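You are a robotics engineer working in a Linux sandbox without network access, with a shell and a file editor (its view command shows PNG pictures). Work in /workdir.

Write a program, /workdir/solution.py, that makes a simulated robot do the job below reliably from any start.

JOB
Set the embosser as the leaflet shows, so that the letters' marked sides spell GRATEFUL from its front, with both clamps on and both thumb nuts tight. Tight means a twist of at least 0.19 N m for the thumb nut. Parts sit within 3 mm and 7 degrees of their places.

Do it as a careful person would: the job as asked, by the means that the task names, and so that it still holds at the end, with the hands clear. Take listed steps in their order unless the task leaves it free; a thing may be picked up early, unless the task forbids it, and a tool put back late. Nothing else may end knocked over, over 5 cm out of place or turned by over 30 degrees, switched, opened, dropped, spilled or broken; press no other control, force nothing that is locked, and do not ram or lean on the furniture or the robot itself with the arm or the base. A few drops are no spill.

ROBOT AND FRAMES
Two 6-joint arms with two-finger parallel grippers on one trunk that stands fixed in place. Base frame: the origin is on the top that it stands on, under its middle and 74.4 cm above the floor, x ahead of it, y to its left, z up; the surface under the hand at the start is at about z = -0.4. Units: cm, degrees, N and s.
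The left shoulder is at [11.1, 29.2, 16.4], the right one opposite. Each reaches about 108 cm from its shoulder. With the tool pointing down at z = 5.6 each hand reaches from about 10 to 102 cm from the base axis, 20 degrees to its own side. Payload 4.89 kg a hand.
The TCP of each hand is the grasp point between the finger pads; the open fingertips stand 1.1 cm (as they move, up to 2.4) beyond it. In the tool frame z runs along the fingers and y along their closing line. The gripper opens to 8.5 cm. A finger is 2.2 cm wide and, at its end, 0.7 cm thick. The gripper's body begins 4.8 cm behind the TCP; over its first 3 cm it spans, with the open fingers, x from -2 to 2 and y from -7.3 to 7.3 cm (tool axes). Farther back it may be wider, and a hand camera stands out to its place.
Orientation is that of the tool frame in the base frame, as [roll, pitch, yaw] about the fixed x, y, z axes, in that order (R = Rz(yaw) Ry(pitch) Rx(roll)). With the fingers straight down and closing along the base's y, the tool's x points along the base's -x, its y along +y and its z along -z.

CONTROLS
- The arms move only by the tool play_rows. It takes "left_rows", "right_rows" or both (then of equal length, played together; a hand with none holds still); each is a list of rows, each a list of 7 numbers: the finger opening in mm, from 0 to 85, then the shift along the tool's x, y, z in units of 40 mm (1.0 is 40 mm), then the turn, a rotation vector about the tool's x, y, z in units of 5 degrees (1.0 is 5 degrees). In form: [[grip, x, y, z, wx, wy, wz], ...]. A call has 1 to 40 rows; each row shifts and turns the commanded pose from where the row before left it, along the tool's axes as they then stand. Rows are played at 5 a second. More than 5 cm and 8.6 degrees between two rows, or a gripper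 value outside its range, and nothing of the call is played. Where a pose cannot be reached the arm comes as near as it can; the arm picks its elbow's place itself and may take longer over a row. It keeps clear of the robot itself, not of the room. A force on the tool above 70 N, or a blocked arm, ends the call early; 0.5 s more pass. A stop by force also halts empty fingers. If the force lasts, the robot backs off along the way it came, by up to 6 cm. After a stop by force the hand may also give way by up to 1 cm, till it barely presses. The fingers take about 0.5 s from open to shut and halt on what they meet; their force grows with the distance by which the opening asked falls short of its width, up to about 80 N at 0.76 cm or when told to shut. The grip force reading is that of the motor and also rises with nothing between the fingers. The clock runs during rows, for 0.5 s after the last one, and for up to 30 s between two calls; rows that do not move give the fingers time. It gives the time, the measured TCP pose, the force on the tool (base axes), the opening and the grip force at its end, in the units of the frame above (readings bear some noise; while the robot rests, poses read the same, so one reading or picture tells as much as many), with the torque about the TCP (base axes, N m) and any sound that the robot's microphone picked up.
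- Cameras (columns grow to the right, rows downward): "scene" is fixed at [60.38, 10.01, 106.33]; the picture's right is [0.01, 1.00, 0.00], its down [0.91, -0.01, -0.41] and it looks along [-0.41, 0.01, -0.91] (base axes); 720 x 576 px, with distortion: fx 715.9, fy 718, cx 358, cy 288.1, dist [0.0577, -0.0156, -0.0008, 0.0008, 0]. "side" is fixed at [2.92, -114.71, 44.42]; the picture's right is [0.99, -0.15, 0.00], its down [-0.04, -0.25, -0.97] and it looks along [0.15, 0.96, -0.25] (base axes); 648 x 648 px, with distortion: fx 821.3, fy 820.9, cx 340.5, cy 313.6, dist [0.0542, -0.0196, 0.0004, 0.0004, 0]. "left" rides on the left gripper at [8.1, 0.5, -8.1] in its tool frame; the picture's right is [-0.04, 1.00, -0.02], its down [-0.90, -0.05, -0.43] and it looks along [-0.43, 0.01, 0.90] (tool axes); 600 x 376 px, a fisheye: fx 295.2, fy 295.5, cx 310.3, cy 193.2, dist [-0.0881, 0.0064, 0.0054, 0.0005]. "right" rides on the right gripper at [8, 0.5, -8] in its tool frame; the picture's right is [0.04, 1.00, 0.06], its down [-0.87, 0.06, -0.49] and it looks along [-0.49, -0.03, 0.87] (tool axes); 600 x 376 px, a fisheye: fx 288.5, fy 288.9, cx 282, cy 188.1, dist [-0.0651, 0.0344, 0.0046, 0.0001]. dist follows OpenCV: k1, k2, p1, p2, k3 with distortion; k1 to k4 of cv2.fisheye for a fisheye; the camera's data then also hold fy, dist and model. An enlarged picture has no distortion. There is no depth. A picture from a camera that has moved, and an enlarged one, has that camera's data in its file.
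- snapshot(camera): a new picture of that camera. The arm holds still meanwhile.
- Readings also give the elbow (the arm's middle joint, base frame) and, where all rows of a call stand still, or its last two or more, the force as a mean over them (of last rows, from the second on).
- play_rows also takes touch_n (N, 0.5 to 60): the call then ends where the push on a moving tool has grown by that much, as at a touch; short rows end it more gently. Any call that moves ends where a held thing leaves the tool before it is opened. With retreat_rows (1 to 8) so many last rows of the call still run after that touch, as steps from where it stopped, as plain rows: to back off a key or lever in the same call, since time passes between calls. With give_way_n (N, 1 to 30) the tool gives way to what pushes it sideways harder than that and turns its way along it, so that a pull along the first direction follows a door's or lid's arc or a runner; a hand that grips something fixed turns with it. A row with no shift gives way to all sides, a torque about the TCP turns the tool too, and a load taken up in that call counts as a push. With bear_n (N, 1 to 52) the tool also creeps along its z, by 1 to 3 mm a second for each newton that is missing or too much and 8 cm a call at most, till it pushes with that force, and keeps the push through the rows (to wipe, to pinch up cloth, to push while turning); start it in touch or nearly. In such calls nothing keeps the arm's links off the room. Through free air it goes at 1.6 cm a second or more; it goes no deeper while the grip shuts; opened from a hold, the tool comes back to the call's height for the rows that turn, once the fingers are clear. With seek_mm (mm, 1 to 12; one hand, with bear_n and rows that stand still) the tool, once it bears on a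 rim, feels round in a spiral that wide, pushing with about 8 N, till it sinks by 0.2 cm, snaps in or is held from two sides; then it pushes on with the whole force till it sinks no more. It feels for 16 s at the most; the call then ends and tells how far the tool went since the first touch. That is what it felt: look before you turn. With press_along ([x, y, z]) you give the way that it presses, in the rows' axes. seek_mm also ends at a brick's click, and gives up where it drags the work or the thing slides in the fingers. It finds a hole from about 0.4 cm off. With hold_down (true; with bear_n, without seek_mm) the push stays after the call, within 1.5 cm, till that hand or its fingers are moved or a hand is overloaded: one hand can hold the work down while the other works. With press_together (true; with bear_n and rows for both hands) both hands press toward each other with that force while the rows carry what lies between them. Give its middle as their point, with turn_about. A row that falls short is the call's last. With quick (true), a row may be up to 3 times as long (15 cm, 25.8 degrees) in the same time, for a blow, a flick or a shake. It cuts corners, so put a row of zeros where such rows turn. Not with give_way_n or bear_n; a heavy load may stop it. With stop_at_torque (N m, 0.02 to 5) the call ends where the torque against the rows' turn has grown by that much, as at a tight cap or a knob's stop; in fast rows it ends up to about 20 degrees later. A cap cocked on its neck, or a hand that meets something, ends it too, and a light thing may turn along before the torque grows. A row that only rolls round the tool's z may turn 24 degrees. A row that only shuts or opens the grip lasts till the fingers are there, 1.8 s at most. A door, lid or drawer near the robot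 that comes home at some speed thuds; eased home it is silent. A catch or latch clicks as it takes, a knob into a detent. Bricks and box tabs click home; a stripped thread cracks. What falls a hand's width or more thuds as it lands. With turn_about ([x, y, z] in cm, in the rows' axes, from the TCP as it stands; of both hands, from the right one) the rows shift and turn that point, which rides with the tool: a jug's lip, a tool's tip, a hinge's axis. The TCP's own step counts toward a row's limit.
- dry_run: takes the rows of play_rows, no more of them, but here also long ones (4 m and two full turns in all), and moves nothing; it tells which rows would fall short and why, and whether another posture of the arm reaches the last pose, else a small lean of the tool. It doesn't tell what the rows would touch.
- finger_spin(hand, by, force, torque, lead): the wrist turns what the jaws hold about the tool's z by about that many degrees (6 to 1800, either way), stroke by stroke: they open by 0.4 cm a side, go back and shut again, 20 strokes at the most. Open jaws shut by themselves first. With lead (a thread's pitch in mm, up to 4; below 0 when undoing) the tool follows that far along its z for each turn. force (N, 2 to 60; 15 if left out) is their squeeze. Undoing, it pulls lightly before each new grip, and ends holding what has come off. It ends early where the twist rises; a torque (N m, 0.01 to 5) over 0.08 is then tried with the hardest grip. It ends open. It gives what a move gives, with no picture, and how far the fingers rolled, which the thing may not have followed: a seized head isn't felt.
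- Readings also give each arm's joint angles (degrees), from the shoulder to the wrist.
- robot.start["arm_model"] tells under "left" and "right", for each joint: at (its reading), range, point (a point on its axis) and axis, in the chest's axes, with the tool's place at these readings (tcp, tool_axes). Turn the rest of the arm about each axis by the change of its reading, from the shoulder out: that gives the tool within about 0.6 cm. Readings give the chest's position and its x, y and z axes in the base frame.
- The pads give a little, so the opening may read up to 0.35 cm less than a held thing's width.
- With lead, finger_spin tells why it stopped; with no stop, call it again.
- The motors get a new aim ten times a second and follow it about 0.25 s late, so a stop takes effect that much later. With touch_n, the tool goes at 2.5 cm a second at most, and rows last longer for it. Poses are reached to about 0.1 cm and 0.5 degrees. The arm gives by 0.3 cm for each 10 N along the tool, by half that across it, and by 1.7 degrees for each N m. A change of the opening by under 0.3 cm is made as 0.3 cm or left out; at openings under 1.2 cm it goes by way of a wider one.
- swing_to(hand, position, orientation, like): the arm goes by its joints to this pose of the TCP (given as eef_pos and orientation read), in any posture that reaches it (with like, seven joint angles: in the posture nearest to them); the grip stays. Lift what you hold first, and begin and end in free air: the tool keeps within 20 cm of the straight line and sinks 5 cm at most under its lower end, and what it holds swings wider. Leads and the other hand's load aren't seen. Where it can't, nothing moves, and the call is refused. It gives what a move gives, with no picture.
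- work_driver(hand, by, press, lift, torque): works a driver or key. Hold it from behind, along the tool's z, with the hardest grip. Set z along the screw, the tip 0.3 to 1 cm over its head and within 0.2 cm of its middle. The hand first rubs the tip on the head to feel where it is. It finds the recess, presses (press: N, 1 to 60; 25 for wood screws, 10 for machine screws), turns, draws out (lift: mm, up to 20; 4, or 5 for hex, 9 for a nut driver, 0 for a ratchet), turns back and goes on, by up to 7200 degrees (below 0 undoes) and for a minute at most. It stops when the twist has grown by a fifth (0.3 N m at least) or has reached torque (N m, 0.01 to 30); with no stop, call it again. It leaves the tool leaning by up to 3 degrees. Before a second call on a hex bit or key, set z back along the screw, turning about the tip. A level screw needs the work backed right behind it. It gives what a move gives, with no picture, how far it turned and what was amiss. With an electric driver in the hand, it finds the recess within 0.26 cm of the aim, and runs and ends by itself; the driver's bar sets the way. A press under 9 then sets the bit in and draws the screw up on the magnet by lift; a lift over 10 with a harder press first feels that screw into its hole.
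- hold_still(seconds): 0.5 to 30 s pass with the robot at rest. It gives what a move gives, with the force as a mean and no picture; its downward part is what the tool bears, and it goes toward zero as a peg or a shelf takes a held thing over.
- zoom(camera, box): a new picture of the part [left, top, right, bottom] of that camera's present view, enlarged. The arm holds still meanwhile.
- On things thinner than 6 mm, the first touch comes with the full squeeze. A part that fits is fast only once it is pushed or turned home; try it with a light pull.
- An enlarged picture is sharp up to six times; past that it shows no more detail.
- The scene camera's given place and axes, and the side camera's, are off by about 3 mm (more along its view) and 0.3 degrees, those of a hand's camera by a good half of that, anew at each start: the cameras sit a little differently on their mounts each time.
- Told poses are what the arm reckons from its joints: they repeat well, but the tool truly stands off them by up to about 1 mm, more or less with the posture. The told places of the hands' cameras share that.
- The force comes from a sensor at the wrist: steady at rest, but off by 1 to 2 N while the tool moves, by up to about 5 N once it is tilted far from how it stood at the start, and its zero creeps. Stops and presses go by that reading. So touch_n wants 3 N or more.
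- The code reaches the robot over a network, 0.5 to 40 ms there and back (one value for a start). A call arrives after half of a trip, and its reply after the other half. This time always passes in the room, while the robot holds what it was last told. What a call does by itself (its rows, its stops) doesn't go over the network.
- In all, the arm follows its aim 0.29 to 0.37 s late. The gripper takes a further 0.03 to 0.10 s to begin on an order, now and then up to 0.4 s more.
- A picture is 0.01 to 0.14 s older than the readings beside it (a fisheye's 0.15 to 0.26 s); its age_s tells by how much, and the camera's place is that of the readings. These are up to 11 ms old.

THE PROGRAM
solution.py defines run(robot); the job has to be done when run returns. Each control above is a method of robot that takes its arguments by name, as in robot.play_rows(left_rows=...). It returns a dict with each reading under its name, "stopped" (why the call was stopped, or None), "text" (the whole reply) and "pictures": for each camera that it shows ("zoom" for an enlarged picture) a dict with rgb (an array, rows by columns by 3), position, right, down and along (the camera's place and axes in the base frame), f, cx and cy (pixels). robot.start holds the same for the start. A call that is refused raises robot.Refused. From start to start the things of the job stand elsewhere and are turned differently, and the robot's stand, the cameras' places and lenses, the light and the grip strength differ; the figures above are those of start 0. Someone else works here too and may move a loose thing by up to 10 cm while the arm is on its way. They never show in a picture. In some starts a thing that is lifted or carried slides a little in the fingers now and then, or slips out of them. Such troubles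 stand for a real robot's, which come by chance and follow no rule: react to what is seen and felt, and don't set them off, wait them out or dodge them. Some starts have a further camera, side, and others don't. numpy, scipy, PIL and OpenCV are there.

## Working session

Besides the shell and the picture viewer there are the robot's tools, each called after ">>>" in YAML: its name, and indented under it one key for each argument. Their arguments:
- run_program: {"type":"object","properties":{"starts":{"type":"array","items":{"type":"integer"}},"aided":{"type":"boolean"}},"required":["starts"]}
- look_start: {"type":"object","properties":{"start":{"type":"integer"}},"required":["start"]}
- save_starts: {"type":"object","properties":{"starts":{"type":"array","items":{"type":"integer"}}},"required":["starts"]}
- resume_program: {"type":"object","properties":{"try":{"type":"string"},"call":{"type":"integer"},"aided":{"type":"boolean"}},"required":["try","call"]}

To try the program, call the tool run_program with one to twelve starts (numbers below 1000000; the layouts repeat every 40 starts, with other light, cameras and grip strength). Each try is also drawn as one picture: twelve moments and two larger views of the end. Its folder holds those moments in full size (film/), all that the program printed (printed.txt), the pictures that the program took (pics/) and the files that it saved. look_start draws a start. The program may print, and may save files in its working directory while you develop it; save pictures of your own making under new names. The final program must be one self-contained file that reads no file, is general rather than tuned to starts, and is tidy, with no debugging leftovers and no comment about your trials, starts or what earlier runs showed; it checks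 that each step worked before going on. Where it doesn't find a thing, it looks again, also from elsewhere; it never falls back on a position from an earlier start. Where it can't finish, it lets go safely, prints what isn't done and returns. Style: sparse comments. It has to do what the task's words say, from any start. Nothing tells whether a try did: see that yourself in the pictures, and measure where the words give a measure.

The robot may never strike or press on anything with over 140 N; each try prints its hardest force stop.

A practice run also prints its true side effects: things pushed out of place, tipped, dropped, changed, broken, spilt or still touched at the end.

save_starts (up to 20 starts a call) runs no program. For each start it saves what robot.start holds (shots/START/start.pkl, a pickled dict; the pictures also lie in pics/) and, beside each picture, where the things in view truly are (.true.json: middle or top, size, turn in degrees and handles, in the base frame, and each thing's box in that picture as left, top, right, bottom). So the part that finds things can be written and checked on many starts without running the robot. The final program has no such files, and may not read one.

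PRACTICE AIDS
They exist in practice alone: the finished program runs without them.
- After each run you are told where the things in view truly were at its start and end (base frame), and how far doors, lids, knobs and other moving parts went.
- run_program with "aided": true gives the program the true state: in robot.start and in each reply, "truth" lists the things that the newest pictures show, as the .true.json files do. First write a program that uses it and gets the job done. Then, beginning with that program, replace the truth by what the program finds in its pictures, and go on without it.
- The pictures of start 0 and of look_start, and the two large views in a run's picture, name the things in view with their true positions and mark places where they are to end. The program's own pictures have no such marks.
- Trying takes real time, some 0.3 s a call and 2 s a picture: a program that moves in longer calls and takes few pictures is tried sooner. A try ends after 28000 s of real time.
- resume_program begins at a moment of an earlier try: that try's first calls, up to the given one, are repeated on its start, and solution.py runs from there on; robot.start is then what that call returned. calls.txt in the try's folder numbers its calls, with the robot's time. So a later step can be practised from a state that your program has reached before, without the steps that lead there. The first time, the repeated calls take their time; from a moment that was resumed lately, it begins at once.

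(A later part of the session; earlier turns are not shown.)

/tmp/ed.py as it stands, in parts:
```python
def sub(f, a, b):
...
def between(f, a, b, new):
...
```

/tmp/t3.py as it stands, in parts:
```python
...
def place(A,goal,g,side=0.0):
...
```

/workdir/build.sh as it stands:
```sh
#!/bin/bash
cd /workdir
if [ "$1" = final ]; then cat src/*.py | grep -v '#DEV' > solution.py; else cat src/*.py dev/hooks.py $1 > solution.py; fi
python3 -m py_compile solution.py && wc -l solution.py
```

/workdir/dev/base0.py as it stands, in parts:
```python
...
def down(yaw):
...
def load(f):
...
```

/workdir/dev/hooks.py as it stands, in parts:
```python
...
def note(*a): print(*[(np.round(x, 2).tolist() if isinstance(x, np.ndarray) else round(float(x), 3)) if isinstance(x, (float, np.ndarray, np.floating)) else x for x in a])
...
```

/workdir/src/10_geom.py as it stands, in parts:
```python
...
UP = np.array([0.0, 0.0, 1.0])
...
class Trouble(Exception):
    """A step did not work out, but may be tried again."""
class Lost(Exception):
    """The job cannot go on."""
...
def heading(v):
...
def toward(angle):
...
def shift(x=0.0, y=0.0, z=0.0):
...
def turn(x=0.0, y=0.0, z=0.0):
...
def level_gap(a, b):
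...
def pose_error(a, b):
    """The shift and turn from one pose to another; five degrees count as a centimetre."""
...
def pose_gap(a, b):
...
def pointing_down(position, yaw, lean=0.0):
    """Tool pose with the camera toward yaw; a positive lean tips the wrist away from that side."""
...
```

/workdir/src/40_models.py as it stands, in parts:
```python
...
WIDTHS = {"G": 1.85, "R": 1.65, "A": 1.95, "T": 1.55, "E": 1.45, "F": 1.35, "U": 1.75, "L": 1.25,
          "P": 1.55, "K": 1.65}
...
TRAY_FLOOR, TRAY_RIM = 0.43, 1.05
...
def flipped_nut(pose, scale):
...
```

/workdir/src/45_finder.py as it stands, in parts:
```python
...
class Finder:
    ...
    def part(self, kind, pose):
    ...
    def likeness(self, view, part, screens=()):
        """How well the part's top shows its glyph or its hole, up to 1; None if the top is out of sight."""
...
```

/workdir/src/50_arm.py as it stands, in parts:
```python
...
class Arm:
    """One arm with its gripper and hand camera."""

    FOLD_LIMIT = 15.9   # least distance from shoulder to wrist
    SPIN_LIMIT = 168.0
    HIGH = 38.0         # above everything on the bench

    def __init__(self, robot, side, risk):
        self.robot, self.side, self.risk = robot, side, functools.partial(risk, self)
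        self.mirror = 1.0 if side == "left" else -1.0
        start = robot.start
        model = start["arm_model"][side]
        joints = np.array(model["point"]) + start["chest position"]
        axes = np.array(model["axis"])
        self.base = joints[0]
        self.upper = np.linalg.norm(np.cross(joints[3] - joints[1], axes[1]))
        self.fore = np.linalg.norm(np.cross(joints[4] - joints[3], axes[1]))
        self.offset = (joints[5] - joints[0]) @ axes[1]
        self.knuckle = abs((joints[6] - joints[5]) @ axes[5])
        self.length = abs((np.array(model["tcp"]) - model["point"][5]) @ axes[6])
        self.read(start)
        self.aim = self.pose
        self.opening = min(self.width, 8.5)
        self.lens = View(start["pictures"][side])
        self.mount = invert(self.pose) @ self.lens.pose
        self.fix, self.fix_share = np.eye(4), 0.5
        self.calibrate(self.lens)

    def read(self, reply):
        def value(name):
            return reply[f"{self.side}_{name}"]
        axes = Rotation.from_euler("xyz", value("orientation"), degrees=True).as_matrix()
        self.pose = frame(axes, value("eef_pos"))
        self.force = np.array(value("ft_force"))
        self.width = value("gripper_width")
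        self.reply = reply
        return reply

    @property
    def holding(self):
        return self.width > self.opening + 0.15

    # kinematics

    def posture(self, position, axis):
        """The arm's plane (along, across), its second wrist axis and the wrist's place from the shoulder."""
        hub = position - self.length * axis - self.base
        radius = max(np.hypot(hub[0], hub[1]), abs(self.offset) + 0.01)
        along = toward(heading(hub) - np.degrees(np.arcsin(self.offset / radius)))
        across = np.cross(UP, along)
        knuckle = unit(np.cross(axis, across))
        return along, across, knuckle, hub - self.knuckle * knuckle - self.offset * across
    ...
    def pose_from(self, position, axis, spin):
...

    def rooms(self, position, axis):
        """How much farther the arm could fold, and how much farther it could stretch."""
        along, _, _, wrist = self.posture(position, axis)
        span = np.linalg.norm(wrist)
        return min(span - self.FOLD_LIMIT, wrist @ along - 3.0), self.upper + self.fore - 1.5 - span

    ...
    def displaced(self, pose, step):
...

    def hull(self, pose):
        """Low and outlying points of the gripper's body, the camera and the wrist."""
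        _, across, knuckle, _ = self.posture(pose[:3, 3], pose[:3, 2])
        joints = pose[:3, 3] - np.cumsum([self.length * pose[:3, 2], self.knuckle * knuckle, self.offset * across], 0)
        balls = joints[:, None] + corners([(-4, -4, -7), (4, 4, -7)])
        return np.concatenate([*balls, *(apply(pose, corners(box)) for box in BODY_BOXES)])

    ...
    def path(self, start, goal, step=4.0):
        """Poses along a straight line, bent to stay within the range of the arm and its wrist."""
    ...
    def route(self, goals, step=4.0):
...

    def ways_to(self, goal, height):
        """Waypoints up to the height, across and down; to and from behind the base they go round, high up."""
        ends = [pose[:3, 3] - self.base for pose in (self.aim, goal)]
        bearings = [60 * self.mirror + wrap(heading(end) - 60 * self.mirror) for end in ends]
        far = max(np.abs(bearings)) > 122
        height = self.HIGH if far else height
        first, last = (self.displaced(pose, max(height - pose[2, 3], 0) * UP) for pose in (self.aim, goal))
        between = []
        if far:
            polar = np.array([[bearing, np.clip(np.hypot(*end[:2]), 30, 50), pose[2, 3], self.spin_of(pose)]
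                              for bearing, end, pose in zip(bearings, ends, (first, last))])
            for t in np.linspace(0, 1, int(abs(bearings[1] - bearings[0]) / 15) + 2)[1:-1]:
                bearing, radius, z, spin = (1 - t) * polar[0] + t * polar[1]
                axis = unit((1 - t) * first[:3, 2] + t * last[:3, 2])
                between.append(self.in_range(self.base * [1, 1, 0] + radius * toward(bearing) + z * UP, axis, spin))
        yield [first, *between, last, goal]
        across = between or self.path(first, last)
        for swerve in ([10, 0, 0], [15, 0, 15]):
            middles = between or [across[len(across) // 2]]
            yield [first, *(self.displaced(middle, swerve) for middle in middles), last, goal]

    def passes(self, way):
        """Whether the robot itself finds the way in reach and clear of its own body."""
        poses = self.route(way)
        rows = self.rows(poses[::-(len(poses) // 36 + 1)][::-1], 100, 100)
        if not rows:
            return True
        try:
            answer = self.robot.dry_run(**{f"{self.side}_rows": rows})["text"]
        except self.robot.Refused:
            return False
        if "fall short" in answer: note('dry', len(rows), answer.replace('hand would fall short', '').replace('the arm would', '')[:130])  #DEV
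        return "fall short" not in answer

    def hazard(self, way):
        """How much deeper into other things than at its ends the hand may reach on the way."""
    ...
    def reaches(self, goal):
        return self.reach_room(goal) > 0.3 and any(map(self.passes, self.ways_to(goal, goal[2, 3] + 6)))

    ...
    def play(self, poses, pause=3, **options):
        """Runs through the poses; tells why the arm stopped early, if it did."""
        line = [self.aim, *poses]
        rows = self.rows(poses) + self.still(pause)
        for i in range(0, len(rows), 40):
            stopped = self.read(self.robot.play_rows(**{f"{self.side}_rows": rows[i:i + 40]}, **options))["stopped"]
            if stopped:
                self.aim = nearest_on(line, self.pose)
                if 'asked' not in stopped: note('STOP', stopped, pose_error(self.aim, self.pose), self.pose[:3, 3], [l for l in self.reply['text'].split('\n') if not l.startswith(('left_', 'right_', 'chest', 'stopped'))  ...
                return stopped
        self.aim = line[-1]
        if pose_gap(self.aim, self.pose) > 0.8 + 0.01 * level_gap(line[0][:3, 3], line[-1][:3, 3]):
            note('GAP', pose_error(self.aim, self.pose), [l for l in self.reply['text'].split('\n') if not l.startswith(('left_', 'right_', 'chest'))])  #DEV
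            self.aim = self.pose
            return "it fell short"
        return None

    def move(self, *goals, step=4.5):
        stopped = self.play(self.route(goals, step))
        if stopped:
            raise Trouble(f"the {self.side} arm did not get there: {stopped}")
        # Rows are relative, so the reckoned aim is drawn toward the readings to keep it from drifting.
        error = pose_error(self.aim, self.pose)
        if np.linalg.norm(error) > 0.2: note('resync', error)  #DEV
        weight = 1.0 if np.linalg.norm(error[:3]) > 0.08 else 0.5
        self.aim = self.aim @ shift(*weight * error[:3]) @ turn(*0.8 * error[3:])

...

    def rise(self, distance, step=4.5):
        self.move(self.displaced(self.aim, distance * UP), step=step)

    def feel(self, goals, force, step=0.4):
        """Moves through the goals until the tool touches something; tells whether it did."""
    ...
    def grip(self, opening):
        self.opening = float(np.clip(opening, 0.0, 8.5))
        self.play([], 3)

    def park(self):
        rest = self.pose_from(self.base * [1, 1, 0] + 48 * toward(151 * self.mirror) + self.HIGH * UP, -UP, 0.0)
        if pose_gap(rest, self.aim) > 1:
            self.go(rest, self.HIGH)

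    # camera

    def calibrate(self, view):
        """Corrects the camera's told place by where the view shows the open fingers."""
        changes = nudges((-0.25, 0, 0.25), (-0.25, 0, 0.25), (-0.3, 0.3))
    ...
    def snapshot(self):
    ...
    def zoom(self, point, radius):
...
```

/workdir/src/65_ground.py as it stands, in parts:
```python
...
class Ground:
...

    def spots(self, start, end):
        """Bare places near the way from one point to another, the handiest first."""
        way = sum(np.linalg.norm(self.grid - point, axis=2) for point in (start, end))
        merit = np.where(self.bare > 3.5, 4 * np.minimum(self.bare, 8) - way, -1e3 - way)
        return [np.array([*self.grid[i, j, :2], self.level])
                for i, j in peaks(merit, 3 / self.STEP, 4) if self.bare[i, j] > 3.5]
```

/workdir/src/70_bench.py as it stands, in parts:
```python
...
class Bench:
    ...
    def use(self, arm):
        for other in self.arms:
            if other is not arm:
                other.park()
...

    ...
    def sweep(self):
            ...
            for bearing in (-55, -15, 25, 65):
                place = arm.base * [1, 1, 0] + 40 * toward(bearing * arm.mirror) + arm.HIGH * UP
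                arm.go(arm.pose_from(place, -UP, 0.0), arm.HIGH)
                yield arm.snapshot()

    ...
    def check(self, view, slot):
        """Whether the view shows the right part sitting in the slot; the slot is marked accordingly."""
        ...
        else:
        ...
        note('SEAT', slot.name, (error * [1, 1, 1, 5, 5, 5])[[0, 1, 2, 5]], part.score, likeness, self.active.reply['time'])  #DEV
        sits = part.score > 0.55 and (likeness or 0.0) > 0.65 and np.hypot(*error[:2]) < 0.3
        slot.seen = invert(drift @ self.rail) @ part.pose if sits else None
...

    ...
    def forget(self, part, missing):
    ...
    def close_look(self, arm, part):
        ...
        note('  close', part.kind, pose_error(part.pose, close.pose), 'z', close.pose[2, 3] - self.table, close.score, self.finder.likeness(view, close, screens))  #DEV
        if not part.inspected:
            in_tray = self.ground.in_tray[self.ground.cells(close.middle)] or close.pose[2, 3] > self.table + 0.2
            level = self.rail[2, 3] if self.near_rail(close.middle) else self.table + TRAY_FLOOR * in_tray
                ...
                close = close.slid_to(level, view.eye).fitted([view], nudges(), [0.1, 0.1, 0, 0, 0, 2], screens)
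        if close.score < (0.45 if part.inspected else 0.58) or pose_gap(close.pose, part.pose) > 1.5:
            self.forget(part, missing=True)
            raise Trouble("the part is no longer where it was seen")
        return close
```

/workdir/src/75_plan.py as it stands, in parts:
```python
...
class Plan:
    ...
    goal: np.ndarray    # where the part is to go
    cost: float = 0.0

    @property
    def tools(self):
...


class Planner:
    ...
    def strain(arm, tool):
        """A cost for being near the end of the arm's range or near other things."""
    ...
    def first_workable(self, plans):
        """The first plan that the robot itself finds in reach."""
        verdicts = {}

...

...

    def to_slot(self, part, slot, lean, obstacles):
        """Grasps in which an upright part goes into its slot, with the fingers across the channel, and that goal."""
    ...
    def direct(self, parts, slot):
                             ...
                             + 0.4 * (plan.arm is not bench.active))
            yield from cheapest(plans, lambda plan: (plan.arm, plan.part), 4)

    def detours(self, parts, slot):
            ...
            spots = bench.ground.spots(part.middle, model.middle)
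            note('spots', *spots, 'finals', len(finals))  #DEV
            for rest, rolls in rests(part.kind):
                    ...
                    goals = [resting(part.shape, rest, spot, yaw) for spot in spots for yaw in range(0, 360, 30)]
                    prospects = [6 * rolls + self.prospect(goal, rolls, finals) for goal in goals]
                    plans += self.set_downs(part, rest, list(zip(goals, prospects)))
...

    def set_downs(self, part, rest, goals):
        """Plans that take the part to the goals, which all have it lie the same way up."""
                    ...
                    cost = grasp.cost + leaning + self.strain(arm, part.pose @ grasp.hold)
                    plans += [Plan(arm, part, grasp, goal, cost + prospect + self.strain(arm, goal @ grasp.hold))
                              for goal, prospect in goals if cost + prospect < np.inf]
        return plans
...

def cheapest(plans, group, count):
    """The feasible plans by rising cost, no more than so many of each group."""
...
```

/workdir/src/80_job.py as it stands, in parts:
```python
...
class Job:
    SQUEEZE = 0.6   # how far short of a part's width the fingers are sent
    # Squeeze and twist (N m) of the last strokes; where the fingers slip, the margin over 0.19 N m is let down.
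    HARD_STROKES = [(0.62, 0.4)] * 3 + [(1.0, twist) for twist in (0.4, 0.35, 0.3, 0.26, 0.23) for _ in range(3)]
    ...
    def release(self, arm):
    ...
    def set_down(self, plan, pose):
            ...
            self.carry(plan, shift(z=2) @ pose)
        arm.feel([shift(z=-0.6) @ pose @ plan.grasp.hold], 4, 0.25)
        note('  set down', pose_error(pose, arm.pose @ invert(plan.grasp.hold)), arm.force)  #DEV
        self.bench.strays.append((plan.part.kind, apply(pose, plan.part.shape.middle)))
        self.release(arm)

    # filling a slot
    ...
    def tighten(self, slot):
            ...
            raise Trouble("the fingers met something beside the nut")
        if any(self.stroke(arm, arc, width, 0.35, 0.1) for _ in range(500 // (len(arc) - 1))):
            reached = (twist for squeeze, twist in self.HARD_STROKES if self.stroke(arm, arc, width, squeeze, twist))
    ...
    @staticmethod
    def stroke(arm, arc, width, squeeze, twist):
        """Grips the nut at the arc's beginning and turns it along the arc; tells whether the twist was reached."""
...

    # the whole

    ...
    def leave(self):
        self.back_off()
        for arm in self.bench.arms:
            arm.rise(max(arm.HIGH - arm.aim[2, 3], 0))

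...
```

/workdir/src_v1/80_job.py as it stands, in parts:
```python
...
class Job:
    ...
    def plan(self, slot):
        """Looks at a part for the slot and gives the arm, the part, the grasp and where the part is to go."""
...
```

View /workdir/view/a.png

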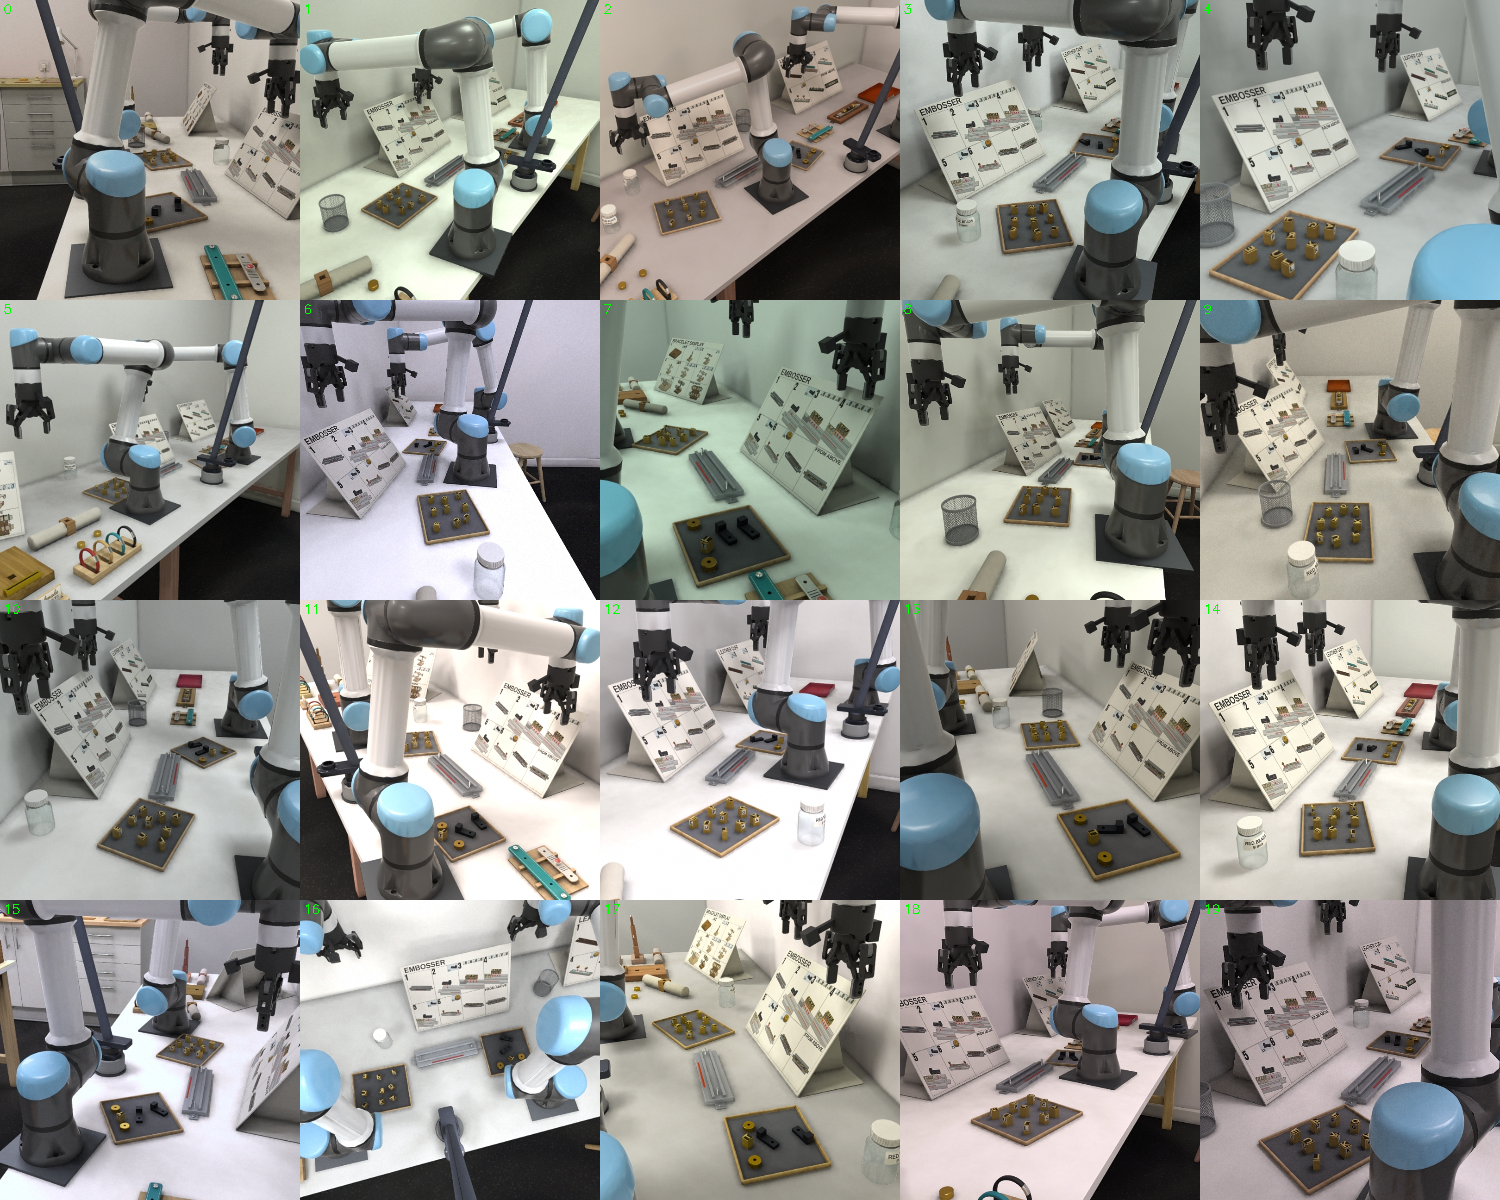

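```bash
cd /workdir && cp -r src src_v2a && python3 - <<'E'
exec(open('/workdir/dev/ed.py').read())
f='50_arm.py'
sub(f,'''    HIGH = 38.0         # above everything on the bench
''','''    HIGH = 38.0         # above everything on the bench
    # Bearings and radii of the way to the parking place. It leads inward, so that the low shoulder swings behind.
    LANE = [(-45, 33), (-70, 28), (-90, 27), (-110, 28), (-130, 34), (-150, 46)]
''')
sub(f,'''        self.aim = self.pose
        self.opening = min''','''        self.aim = self.pose
        self.came = [self.pose]     # the last way's waypoints, from its end back
        self.lane = [self.high_pose(*place) for place in self.LANE]
        self.opening = min''')
sub(f,'''        self.width = value("gripper_width")
''','''        self.width, self.grip_force = value("gripper_width"), value("finger_force")
''')
sub(f,'''    # kinematics
''','''    @property
    def parked(self):
        return pose_gap(self.aim, self.lane[-1]) < 5

    # kinematics
''')
sub(f,'''    def rooms(self''','''    def high_pose(self, bearing, radius):
        return self.pose_from(self.base * [1, 1, 0] + radius * toward(bearing * self.mirror) + self.HIGH * UP, -UP, 0.0)

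    def rooms(self''')
sub(f,'''    def hull(self''','''    def raised(self, pose, height):
        return self.displaced(pose, max(height - pose[2, 3], 0) * UP)

    def hull(self''')
between(f,'    def ways_to(self','    def passes(self','''    def way_out(self):
        """Waypoints to a pose over the bench from which the hand can rise freely."""
        if self.parked:
            return self.lane[::-1]
        hover = self.raised(self.came[0], self.aim[2, 3])
        aside = self.displaced(hover, 5 * toward(heading(hover[:3, 3] - self.base)))
        leads = [self.aim], [hover, aside], [hover, *self.came[1:]]
        return next((lead for lead in leads if self.passes([*lead, self.raised(lead[-1], self.HIGH - 12)])), leads[-1])

    def ways_to(self, goal, heights):
        """Waypoints up to one of the heights, across, straight or swerving, and down."""
        lead = self.way_out()
        for height, swerve in itertools.product(heights, ([0, 0, 0], [10, 0, 0], [15, 0, 15])):
            first, last = self.raised(lead[-1], height), self.raised(goal, height)
            across = self.path(first, last)
            yield [*lead, first, self.displaced(across[(len(across) - 1) // 2], swerve), last, goal]

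''')
sub(f,'self.ways_to(goal, goal[2, 3] + 6)','self.ways_to(goal, [goal[2, 3] + 6])')
between(f,'''        # Rows are relative''','    def rise(self','''        self.settle()

    def settle(self):
        """Rows are relative, so the reckoned aim is drawn toward the readings to keep it from drifting."""
        offset, twist = np.split(pose_error(self.aim, self.pose) * [1, 1, 1, 5, 5, 5], 2)
        if np.linalg.norm(offset) > 0.2 or np.linalg.norm(twist) > 0.35: note('resync', offset, twist)  #DEV
        self.aim = (self.aim @ shift(*offset * (1.0 if np.linalg.norm(offset) > 0.08 else 0.5))
                    @ turn(*twist * (1.0 if np.linalg.norm(twist) > 0.35 else 0.16)))

    def go(self, goal, height, step=4.5):
        ways = list(self.ways_to(goal, sorted({height, min(height, goal[2, 3] + 6)}, reverse=True) + [self.HIGH]))
        costs = [self.hazard(way) + 0.3 * max(way[-3][2, 3], ways[0][-3][2, 3]) + 0.3 * i for i, way in enumerate(ways)]
        way = next((ways[i] for i in np.argsort(costs) if self.passes(ways[i])), None)
        if way is None:
            raise Trouble(f"the {self.side} arm finds no way")
        if way is not ways[0] or len(way) not in (5, 10): note('way', [w is way for w in ways].index(True), len(way), 'held' * self.holding, np.array(costs) - min(costs), goal[:3, 3])  #DEV
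        self.came = way[:-5:-1]
        self.move(*way, step=step)

''')
between(f,'    def park(self','    # camera','''    def squeeze(self, width, force):
        """Closes on a thing of that width, with about that force or as hard as the fingers can."""
        for depth in (0.35, 0.67, 1.0):
            self.grip(width - depth)
            if self.grip_force > force:
                break

    def park(self):
        if not self.parked:
            self.go(self.lane[0], self.HIGH)
            self.move(*self.lane[1:])

''')
sub(f,'''        if stopped:
            raise Trouble(f"the {self.side} arm did not get there''','''        if stopped:
            self.came = [self.aim, start]
            raise Trouble(f"the {self.side} arm did not get there''')
sub(f,'''        stopped = self.play(self.route(goals, step))
''','''        start = self.aim
        stopped = self.play(self.route(goals, step))
''')
f='70_bench.py'
sub(f,'''        for other in self.arms:
            if other''','''        for other in sorted(self.arms, key=lambda other: other.mirror * other.pose[1, 3]):
            if other''')
sub(f,'''                place = arm.base * [1, 1, 0] + 40 * toward(bearing * arm.mirror) + arm.HIGH * UP
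                arm.go(arm.pose_from(place, -UP, 0.0), arm.HIGH)
''','''                arm.go(arm.high_pose(bearing, 40), arm.HIGH)
''')
between(f,'''        if not part.inspected:
            in_tray''','''            in_tray =''','''        likeness = self.finder.likeness(view, close, screens) if part.kind in WIDTHS and not part.inspected else None
        if close.score < 0.42 or pose_gap(close.pose, part.pose) > 1.5 or (likeness or 1.0) < 0.7:
            self.forget(part, missing=True)
            raise Trouble("the part is no longer where it was seen")
        if not part.inspected:
''')
between(f,'        if close.score < (0.45','        return close','')
sub(f,'sits = part.score > 0.55 and','sits = part.score > 0.48 and')
between('65_ground.py','    def spots(self',None,'''    def spots(self, start, end):
        """Bare places in front of the robot, near the way from one point to another, the handiest first."""
        usable = (self.bare > 3.5) & (self.grid[..., 0] > 10)
        places = self.grid[usable] - TRAY_FLOOR * UP
        costs = sum(np.linalg.norm(places - point, axis=1) for point in (start, end)) - 6 * self.bare[usable].clip(0, 7)
        spots = []
        while len(places) and len(spots) < 14:
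            spots.append(places[costs.argmin()])
            apart = np.linalg.norm(places - spots[-1], axis=1) > 8
            places, costs = places[apart], costs[apart]
        return spots
''')
f='75_plan.py'
sub(f,'''    cost: float = 0.0
''','''    cost: float = 0.0
    sequel: "Plan" = None   # how it could go on from there
''')
between(f,'        verdicts = {}','    def to_slot','''        verdicts, failures = {}, Counter()

        def reached(arm, tool):
            pose, area = (arm, tool.round(2).tobytes()), (arm, *np.rint(tool[:2, 3] / 6), round(5 * tool[2, 0]))
            if pose not in verdicts and failures[area] < 4 and failures.total() < 70:
                self.bench.use(arm)
                verdicts[pose] = arm.reaches(tool)
                failures[area] += not verdicts[pose]
            return verdicts.get(pose, False)

        def workable(plan):
            return plan is None or all(reached(plan.arm, tool) for tool in plan.tools) and workable(plan.sequel)

        return next(filter(workable, plans), None)

''')
sub(f,'cheapest(plans, lambda plan: (plan.arm, plan.part), 4)','cheapest(plans)')
between(f,'''                    prospects = [6''','    def set_downs','''                    plans += self.set_downs(part, rest, [(goal, *self.prospect(goal, rolls, finals)) for goal in goals])
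        return cheapest(plans)

    def prospect(self, pose, rolls, finals):
        """The cost of taking a part further from this pose and, if it stands, the plan for that."""
        if rolls > 0:
            tool = pointing_down(pose[:3, 3] + 2.5 * UP, heading(pose[:3, 2 if rolls == 1 else 1]), -30)
            return 6 * rolls + min(self.strain(arm, tool) for arm in self.bench.arms), None
        upright = pose if pose[2, 2] > 0 else flipped_nut(pose, self.bench.scale)
        sequels = [replace(plan, part=replace(plan.part, pose=upright)) for plan in finals]
        return min(((plan.cost + self.strain(plan.arm, plan.tools[0]), plan) for plan in sequels),
                   key=lambda entry: entry[0], default=(np.inf, None))

''')
sub(f,'''                    plans += [Plan(arm, part, grasp, goal, cost + prospect + self.strain(arm, goal @ grasp.hold))
                              for goal, prospect in goals if cost + prospect < np.inf]''','''                    plans += [Plan(arm, part, grasp, goal, cost + later + self.strain(arm, goal @ grasp.hold), sequel)
                              for goal, later, sequel in goals if cost + later < np.inf]''')
between(f,'def cheapest',None,'''def cheapest(plans):
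    return sorted((plan for plan in plans if plan.cost < np.inf), key=lambda plan: plan.cost)
''')
sub(f,"note('spots', *spots, 'finals', len(finals))","note('spots', *[f'{p[0]:.0f},{p[1]:.0f}' for p in spots], 'finals', len(finals))")
f='80_job.py'
between(f,'    # Squeeze and twist','    ROUNDS','')
between(f,'        if any(self.stroke(','        self.release(arm)\n        if not bench.check(arm.zoom(nut','''        stops = slips = 0
        for _ in range(450 // (len(arc) - 1) + 20):
            force = 38 + 8 * slips
            # The nut is run down lightly. Where the fingers then slip on it, the margin over 0.19 N m is let down.
            if not self.stroke(arm, arc, width, force if stops or slips else 18, 0.12):
                stops = slips = 0
            elif self.stroke(arm, arc, width, force, max(0.4 - 0.02 * slips, 0.23)):
                stops += 1
            else:
                slips += 1
            if stops == 3:
                slot.tight = True
                break
''')
between(f,'    def stroke(arm','    # the whole','''    def stroke(arm, arc, width, force, twist):
        """Grips the nut at the arc's beginning and turns it along the arc; tells whether the twist was reached."""
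        arm.grip(width + 0.6)
        arm.settle()
        arm.play([pose for pose in arc[::-1] if pose_gap(pose, arc[0]) < pose_gap(arm.aim, arc[0]) - 0.3] or arc[:1], 0)
        arm.squeeze(width, force)
        if arm.width < width - 0.3:
            raise Trouble("the nut is not between the fingers")
        stopped = arm.play(arc[1:], 0, stop_at_torque=twist) or ""
        print(f"[{twist:.2f} {'stop' if stopped else 'slip'} {pose_gap(arm.aim, arc[0]) * 5:.0f}d {arm.grip_force:.0f}N{nut_yaw(arm)}]" if stopped or twist > 0.12 else '.', end='')  #DEV
        return "asked" in stopped

''')
sub(f,'''        arm.feel([shift(z=-0.6) @ pose @ plan.grasp.hold], 4, 0.25)
''','''        if not arm.feel([shift(z=-0.8) @ pose @ plan.grasp.hold], 4, 0.25):
            raise Trouble("the part met no ground")
''')
between(f,'''        for arm in self.bench.arms:
            arm.rise''','\n\ndef run','''        self.bench.use(None)
''')
sub(f,'''        self.release(arm)
        if not bench.check(arm.zoom(nut''','''        print()  #DEV
        self.release(arm)
        if not bench.check(arm.zoom(nut''')
E
cat >> dev/hooks.py <<'E'
def nut_yaw(arm):
    if 'truth' not in arm.robot.start: return ''
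    T = arm.robot.snapshot(camera=arm.side)['truth']
    T = [t for t in (T['things'] if isinstance(T, dict) else T) if t['name'] == 'thumb nut' and level_gap(t['centre'], arm.pose[:3, 3]) < 3]
    return f" y{T[0].get('turn', T[0].get('yaw')):.0f}" if T else ' y?'
E
python3 -c "
import json;print(json.load(open('/workdir/shots/3/pics/'+[f for f in __import__('os').listdir('/workdir/shots/3/pics') if 'scene.true' in f][0]))['things'][10])"; grep -n -i "truth" /tmp/x*.py | head -5; ./build.sh
```

```text
{'name': 'thumb nut', 'centre': [19.5, -25.3, 0.5], 'size': [2.7, 2.7, 1.3], 'yaw': 73.0, 'tilt': 0, 'foot_top_z': [-0.2, 1.1], 'box': [405, 211, 421, 226]}
/tmp/x1.py:10:        return [t['yaw'] for t in r['truth'] if t['name'] == 'thumb nut' and t['centre'][1] > 0]
1934 solution.py
```

```bash
cd /workdir && cat > /tmp/drop.py <<'E'
DROPS = {(60, 10): {'G': (0.0, 0, 45), 'R': (0.5, 40, 0)}, (38, -44): {'clamp': (0.0, 60, 0), 'G': (1.0, 0, 20)},
         (56, 7): {'clamp': (0.6, 0, 50), 'R': (0.85, 25, 25)}, (49, -7): {'G': (0.0, 35, 0), 'A': (1.0, 20, 0), 'T': (0.0, 0, 60)}}
_carry, _fill = Job.carry, Job.fill
def mode(self):
    p = self.bench.robot.start['pictures']['scene']['position']
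    return next((v for k, v in DROPS.items() if level_gap(k, p) < 1.2), None)
def carry(self, plan, pose):
    m = mode(self); arm = plan.arm
    if m and plan.part.kind in m:
        t, rx, ry = m.pop(plan.part.kind)
        arm.rise(6, 2.5)
        here = shift(*t * (pose[:3, 3] - plan.part.pose[:3, 3]) * [1, 1, 0]) @ arm.aim
        arm.move(here, step=2.5)
        goal = next(g for g in (here @ shift(z=2) @ turn(a * rx, b * ry) @ shift(z=-2) for a in (1, -1, 0) for b in (1, -1, 0)) if arm.passes([g]))
        arm.move(goal)
        o = arm.opening; arm.grip(arm.width + 3); arm.move(shift(z=2) @ here); arm.grip(o)
        raise Trouble('TEST DROP')
    _carry(self, plan, pose)
def fill(self, slot):
    if mode(self) == {} and slot.kind not in [k for k, _ in self.bench.strays] and slot.name != getattr(self, 'last', None): raise Lost('test over')
    self.last = slot.name
    _fill(self, slot)
Job.carry, Job.fill = carry, fill
E
./build.sh /tmp/drop.py
```

```text
1957 solution.py
```

>>> run_program:
  starts: [2,6,30,38,5,0,16,35,1]
  aided: true

```text
start 2: the program ran to its end; ended at 2275 s after 1359 calls; force stops 0; side effects: none; picture: runs/029_start2/film.png
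truly, at the start (base frame, cm): letter g stamp middle [15.1, 72.1, 1.5], turned 51.0 degrees; letter r stamp middle [17.6, 78.7, 1.5], turned 153.0 degrees; letter a stamp middle [10.8, 74.9, 1.5], turned -2.0 degrees; letter t stamp middle [17.2, 13.2, 1.5], turned 163.0 degrees; letter e stamp middle [24.5, 83.5, 1.5], turned -111.0 degrees; letter f stamp middle [21.2, 71.8, 1.5], turned 43.0 degrees; letter u stamp middle [17.9, 85.4, 1.5], turned -1.0 degrees; letter l stamp middle [12.4, 87.2, 1.5], turned -156.0 degrees; end clamp middle [21.3, 16.1, 1.3], turned -34.0 degrees; end clamp middle [26.5, 16.4, 1.3], turned 122.0 degrees; thumb nut middle [14.7, 17.4, 0.8], turned 74.0 degrees; thumb nut middle [19.0, 8.7, 0.8], turned -171.0 degrees; bead jar middle [41.3, 91.5, 4.7], turned 154.0 degrees; bead jar middle [24.6, 106.3, 4.7], turned -118.0 degrees; letter p stamp middle [21.8, 77.7, 1.3], turned -104.0 degrees; type tray middle [16.7, 79.0, 0.2], turned -104.0 degrees
truly, at the end (base frame, cm): letter g stamp middle [25.0, 51.3, 2.7], turned -81.0 degrees; letter r stamp middle [25.3, 49.5, 2.7], turned -81.0 degrees; letter a stamp middle [25.6, 47.7, 2.7], turned -81.0 degrees; letter t stamp middle [25.9, 45.8, 2.7], turned -81.0 degrees; letter e stamp middle [26.2, 44.3, 2.7], turned -81.0 degrees; letter f stamp middle [26.5, 42.8, 2.7], turned -81.0 degrees; letter u stamp middle [26.7, 41.2, 2.7], turned -81.0 degrees; letter l stamp middle [26.9, 39.7, 2.7], turned -81.0 degrees; end clamp middle [27.5, 36.3, 2.5], turned 99.0 degrees; end clamp middle [24.4, 55.0, 2.5], turned -82.0 degrees; thumb nut middle [27.7, 34.8, 2.9], turned 54.0 degrees; thumb nut middle [24.2, 56.6, 2.9], turned -118.0 degrees
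                                                                                                                                                                                                                                                                                                                                                                                                                                                                                                                                                                                                                                                                                                                                                                                                                                                                                                                                                                                                                                                                                                                                                                                                                                                                                                                                                                                                                                                                                                                                                                                                                                                                                                                                                                                                                                                                                                                                                                                                                                                                                                                                                                                                                                                                                                                                                                                                                                                                                                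                                                                       MISSING [] troubles 2 cpu 90

start 6: the program crashed; ended at 251 s after 172 calls; force stops 0; side effects: none; picture: runs/029_start6/film.png
truly, at the start (base frame, cm): letter g stamp middle [12.7, 65.1, 1.3], turned 65.0 degrees; letter r stamp middle [11.2, 69.7, 1.3], turned 107.0 degrees; letter a stamp middle [8.6, 61.5, 1.3], turned 169.0 degrees; letter t stamp middle [26.7, 16.0, 1.3], turned -81.0 degrees; letter e stamp middle [12.5, 78.2, 1.3], turned -90.0 degrees; letter f stamp middle [17.1, 65.6, 1.3], turned -24.0 degrees; letter u stamp middle [7.4, 75.6, 1.3], turned 147.0 degrees; letter l stamp middle [4.8, 73.2, 1.3], turned 152.0 degrees; end clamp middle [31.0, 15.7, 1.1], turned -123.0 degrees; end clamp middle [36.8, 16.2, 1.1], turned 98.0 degrees; thumb nut middle [27.2, 21.8, 0.6], turned -35.0 degrees; thumb nut middle [25.7, 12.3, 0.6], turned -75.0 degrees; leaflet middle [44.5, 57.1, 11.9], turned -91.0 degrees; clamp tray middle [31.7, 17.0, 0.2], turned -93.0 degrees; new plate middle [33.3, -9.3, 1.8], turned -82.0 degrees; parts rest middle [29.9, -9.8, 0.4], turned -82.0 degrees
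truly, at the end (base frame, cm): letter g stamp middle [23.8, 46.1, 2.3], turned -82.0 degrees; letter r stamp middle [11.2, 69.7, 1.3], turned 107.0 degrees; letter a stamp middle [8.6, 61.5, 1.3], turned 169.0 degrees; letter t stamp middle [26.7, 16.0, 1.3], turned -81.0 degrees; letter e stamp middle [12.5, 78.2, 1.3], turned -90.0 degrees; letter f stamp middle [17.1, 65.6, 1.3], turned -24.0 degrees; letter u stamp middle [7.4, 75.6, 1.3], turned 147.0 degrees; letter l stamp middle [4.8, 73.2, 1.3], turned 152.0 degrees; end clamp middle [31.0, 15.7, 1.1], turned -123.0 degrees; end clamp middle [23.2, 49.3, 2.1], turned -82.0 degrees; thumb nut middle [27.2, 21.8, 0.6], turned -35.0 degrees; thumb nut middle [25.7, 12.3, 0.6], turned -75.0 degrees
9
  side [-0.06, 0.01, 0.06] [0.0, -1.3, 0.6]
resync [0.03, -0.02, -0.01] [-0.38, 0.04, -0.03]
  drift [0.03, 0.12, -0.0, 0.0, 0.0, -0.09] 0.859
SEAT letter G [-0.02, 0.02, 0.0, -0.04] 0.875 0.939 211.9
stock [11.33, 69.62] F:0.98/0.78 R:0.97/0.81 L:0.94/0.68 A:0.97/0.82 P:0.97/0.71 K:0.91/0.71 E:0.98/0.85 | L:0.90/0.63 L:0.91/0.46
dry 32 left : row 26, 27, 28, 29, 30, 31, 32 (row 26:  meet the robot's body; short by 2.3 cm and 11.0 degrees; no clear posture reaches 
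dry 34 left : row 30, 31, 32, 33, 34 (row 30:  meet the robot's body; short by 2.6 cm and 9.0 degrees; no clear posture reaches the last 
dry 19 left : row 17, 18, 19 (row 17:  meet the robot's body; short by 4.2 cm and 9.0 degrees; no clear posture reaches the last pose fro
spots 28,68 28,60 25,75 16,55 30,52 22,83 30,82 17,90 15,24 27,89 38,84 34,32 22,96 10,18 finals 7
dry 19 left : row 14, 15, 16, 17, 18, 19 (row 14:  meet the robot's body; short by 4.7 cm and 15.0 degrees; another posture of the arm re
DETOUR letter R left [0.0, 0.0, 2.71] lean 0.0 0.0 open 0.9 cost -0.616 0.368 [34.0, 31.68, -0.3] [0.0, 0.0, 1.0]
dry 20 left : row 14, 15, 16, 17, 18, 19, 20 (row 14:  meet the robot's body; short by 6.7 cm and 21.0 degrees; another posture of the ar
Traceback (most recent call last):
  File "solution.py", line 1929, in run
    def run(robot): _run(Capped(robot))
                    ~~~~^^^^^^^^^^^^^^^
  File "solution.py", line 1902, in run
    step()
    ~~~~^^
  File "solution.py", line 1881, in work
    self.fill(slot)
    ~~~~~~~~~^^^^^^
  File "solution.py", line 1956, in fill
    _fill(self, slot)
    ~~~~~^^^^^^^^^^^^
  File "solution.py", line 1793, in fill
    self.pick(plan)
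    ~~~~~~~~~^^^^^^
  File "solution.py", line 1659, in pick
    arm.go(shift(z=4) @ plan.tools[0], bench.table + 25)
    ~~~~~~^^^^^^^^^^^^^^^^^^^^^^^^^^^^^^^^^^^^^^^^^^^^^^
  File "solution.py", line 986, in go
    if way is not ways[0] or len(way) not in (5, 10): note('way', [w is way for w in ways].index(True), len(way), 'held' * self.holding, np.array(costs) - min(costs), goal[:3, 3])  #DEV
                                                                                                                  ~~~~~~~^~~~~~~~~~~~~~
TypeError: can't multiply sequence by non-int of type 'numpy.bool'

start 30: the program ran to its end; ended at 1175 s after 737 calls; force stops 0; side effects: none; picture: runs/029_start30/film.png
truly, at the start (base frame, cm): letter g stamp middle [17.2, 5.9, 1.7], turned -7.0 degrees; letter r stamp middle [17.2, 11.7, 1.7], turned -37.0 degrees; letter a stamp middle [12.5, 6.1, 1.7], turned -40.0 degrees; letter t stamp middle [30.4, -34.3, 1.7], turned -2.0 degrees; letter e stamp middle [22.1, 16.0, 1.7], turned -1.0 degrees; letter f stamp middle [22.4, 5.3, 1.7], turned -58.0 degrees; letter u stamp middle [17.2, 16.7, 1.7], turned -49.0 degrees; letter l stamp middle [11.2, 17.7, 1.7], turned -31.0 degrees; end clamp middle [34.7, -32.2, 1.5], turned -114.0 degrees; end clamp middle [41.0, -33.4, 1.5], turned -119.0 degrees; thumb nut middle [27.8, -29.1, 1.0], turned 135.0 degrees; thumb nut middle [30.6, -39.9, 1.0], turned 115.0 degrees; leaflet middle [55.0, -5.2, 13.7], turned -86.0 degrees; bead jar middle [56.6, -42.0, 4.9], turned -173.0 degrees; new plate middle [37.1, -57.4, 2.2], turned -86.0 degrees; letter p stamp middle [21.4, 11.4, 1.7], turned -89.0 degrees
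truly, at the end (base frame, cm): letter g stamp middle [32.1, -0.6, 2.9], turned -87.0 degrees; letter r stamp middle [32.2, -2.5, 2.9], turned -87.0 degrees; letter a stamp middle [32.3, -4.4, 2.9], turned -87.0 degrees; letter t stamp middle [32.4, -6.2, 2.9], turned -87.0 degrees; letter e stamp middle [32.5, -7.8, 2.9], turned -87.0 degrees; letter f stamp middle [32.6, -9.4, 2.9], turned -86.0 degrees; letter u stamp middle [32.7, -11.1, 2.9], turned -87.0 degrees; letter l stamp middle [32.8, -12.7, 2.9], turned -86.0 degrees; end clamp middle [33.0, -16.2, 2.7], turned 94.0 degrees; end clamp middle [31.8, 3.2, 2.7], turned -87.0 degrees; thumb nut middle [31.7, 4.6, 3.2], turned -62.0 degrees; thumb nut middle [33.1, -17.7, 3.2], turned 20.0 degrees
                                                                                                                                                                                                                                                                                                                                                                                                                                                                                                                                                                                                                                                                                                                                                                                                                                                                                                                                                                                                                                                                                                                                                                                                                                                                                                                                                                                                                                                                                                                                                                                                                                                                                             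                                                                                                                                                                                                                                                                                                                                                                                                                                                                                                                                                                                                                                                                                                                                                                                                                                                                          MISSING [] troubles 0 cpu 55

start 38: the program ran to its end; ended at 1327 s after 793 calls; force stops 0; side effects: none; picture: runs/029_start38/film.png
truly, at the start (base frame, cm): letter g stamp middle [33.8, 64.5, 1.7], turned 76.0 degrees; letter r stamp middle [32.6, 70.9, 1.7], turned -62.0 degrees; letter a stamp middle [28.4, 64.4, 1.7], turned 99.0 degrees; letter t stamp middle [13.3, 23.2, 1.7], turned -165.0 degrees; letter e stamp middle [35.4, 75.5, 1.7], turned 176.0 degrees; letter f stamp middle [38.6, 64.4, 1.7], turned -176.0 degrees; letter u stamp middle [31.1, 75.4, 1.7], turned 66.0 degrees; letter l stamp middle [27.7, 75.0, 1.7], turned -69.0 degrees; end clamp middle [17.8, 20.8, 1.5], turned 144.0 degrees; end clamp middle [23.1, 19.2, 1.5], turned 78.0 degrees; thumb nut middle [17.3, 28.8, 1.0], turned -174.0 degrees; thumb nut middle [11.4, 18.5, 1.0], turned -155.0 degrees; leather bracelet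 middle [17.4, 109.5, 3.9], turned -99.0 degrees; bead jar middle [64.8, -3.8, 5.0], turned -39.0 degrees; cap nut middle [30.6, 107.8, 0.6], turned -75.0 degrees; leather bracelet middle [18.1, 114.2, 3.9], turned -99.0 degrees
truly, at the end (base frame, cm): letter g stamp middle [38.7, 47.1, 2.8], turned -99.0 degrees; letter r stamp middle [38.5, 45.3, 2.8], turned -99.0 degrees; letter a stamp middle [38.2, 43.5, 2.8], turned -99.0 degrees; letter t stamp middle [37.9, 41.8, 2.8], turned -99.0 degrees; letter e stamp middle [37.7, 40.3, 2.8], turned -99.0 degrees; letter f stamp middle [37.4, 38.9, 2.8], turned -99.0 degrees; letter u stamp middle [37.2, 37.3, 2.8], turned -99.0 degrees; letter l stamp middle [36.9, 35.8, 2.8], turned -99.0 degrees; end clamp middle [36.5, 32.5, 2.6], turned 81.0 degrees; end clamp middle [39.4, 50.6, 2.6], turned -99.0 degrees; thumb nut middle [36.2, 31.1, 3.1], turned 75.0 degrees; thumb nut middle [39.5, 52.0, 3.1], turned -99.0 degrees
                                                                                                                                                                                                                                                                                                                                                                                                                                                                                                                                                                                                                                                                                                                                                                                                                                                                                                                                                                                                                                                                                                                                                                                                                                                                                                                                                                                                                                                          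                                                                                                                                                                                                                                                                                                                                                                                                                                                                                                                                                                                                                                                                                                                                                                                                                                                                                                                                                                                                                                                                                                             MISSING [] troubles 0 cpu 54

start 5: the program ran to its end; ended at 1578 s after 960 calls; force stops 0; side effects: none; picture: runs/029_start5/film.png
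truly, at the start (base frame, cm): letter g stamp middle [27.3, 33.0, 1.1], turned -16.0 degrees; letter r stamp middle [26.8, 37.2, 1.1], turned 16.0 degrees; letter a stamp middle [22.4, 31.7, 1.1], turned -110.0 degrees; letter t stamp middle [8.2, -21.5, 1.1], turned 20.0 degrees; letter e stamp middle [32.2, 43.4, 1.1], turned -128.0 degrees; letter f stamp middle [32.7, 32.0, 1.1], turned -165.0 degrees; letter u stamp middle [26.8, 44.2, 1.1], turned -6.0 degrees; letter l stamp middle [20.2, 42.9, 1.1], turned -37.0 degrees; end clamp middle [13.1, -21.9, 0.9], turned 128.0 degrees; end clamp middle [17.1, -24.7, 0.9], turned 63.0 degrees; thumb nut middle [9.4, -15.7, 0.4], turned -18.0 degrees; thumb nut middle [6.8, -25.2, 0.4], turned -109.0 degrees; leaflet middle [41.8, 2.4, 11.9], turned -87.0 degrees; display bar middle [13.9, 72.5, 1.6], turned -91.0 degrees; leaflet middle [39.7, 96.6, 11.9], turned -114.0 degrees; cap nut middle [3.9, 74.9, 0.1], turned -36.0 degrees
truly, at the end (base frame, cm): letter g stamp middle [24.7, 10.0, 2.2], turned -88.0 degrees; letter r stamp middle [24.7, 8.3, 2.2], turned -88.0 degrees; letter a stamp middle [24.8, 6.5, 2.2], turned -88.0 degrees; letter t stamp middle [24.9, 4.8, 2.2], turned -88.0 degrees; letter e stamp middle [24.9, 3.3, 2.2], turned -88.0 degrees; letter f stamp middle [25.0, 2.0, 2.2], turned -88.0 degrees; letter u stamp middle [25.0, 0.4, 2.2], turned -88.0 degrees; letter l stamp middle [25.1, -1.1, 2.2], turned -88.0 degrees; end clamp middle [25.1, -4.3, 2.0], turned 91.0 degrees; end clamp middle [24.6, 13.4, 2.0], turned -88.0 degrees; thumb nut middle [24.5, 14.7, 2.4], turned -65.0 degrees; thumb nut middle [25.2, -5.8, 2.4], turned -37.0 degrees
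                                                                                                                                                                                                                                                                                                                                                                                                                                                                                                                                                                                                                                                                                                                                                                                                                                                                                                                                                                                                                                                                                                                                                                                                                                                                                                                                                                                                                                                                                                                                                                                                                                                                                                                                                                                                                                                                                                                                                                                                                                                                                                                                                                                                                                                                                                                                                                                                                                                                                                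                                                                       MISSING [] troubles 0 cpu 57

start 0: the program ran to its end; ended at 1646 s after 1377 calls; force stops 0; side effects: none; picture: runs/029_start0/film.png
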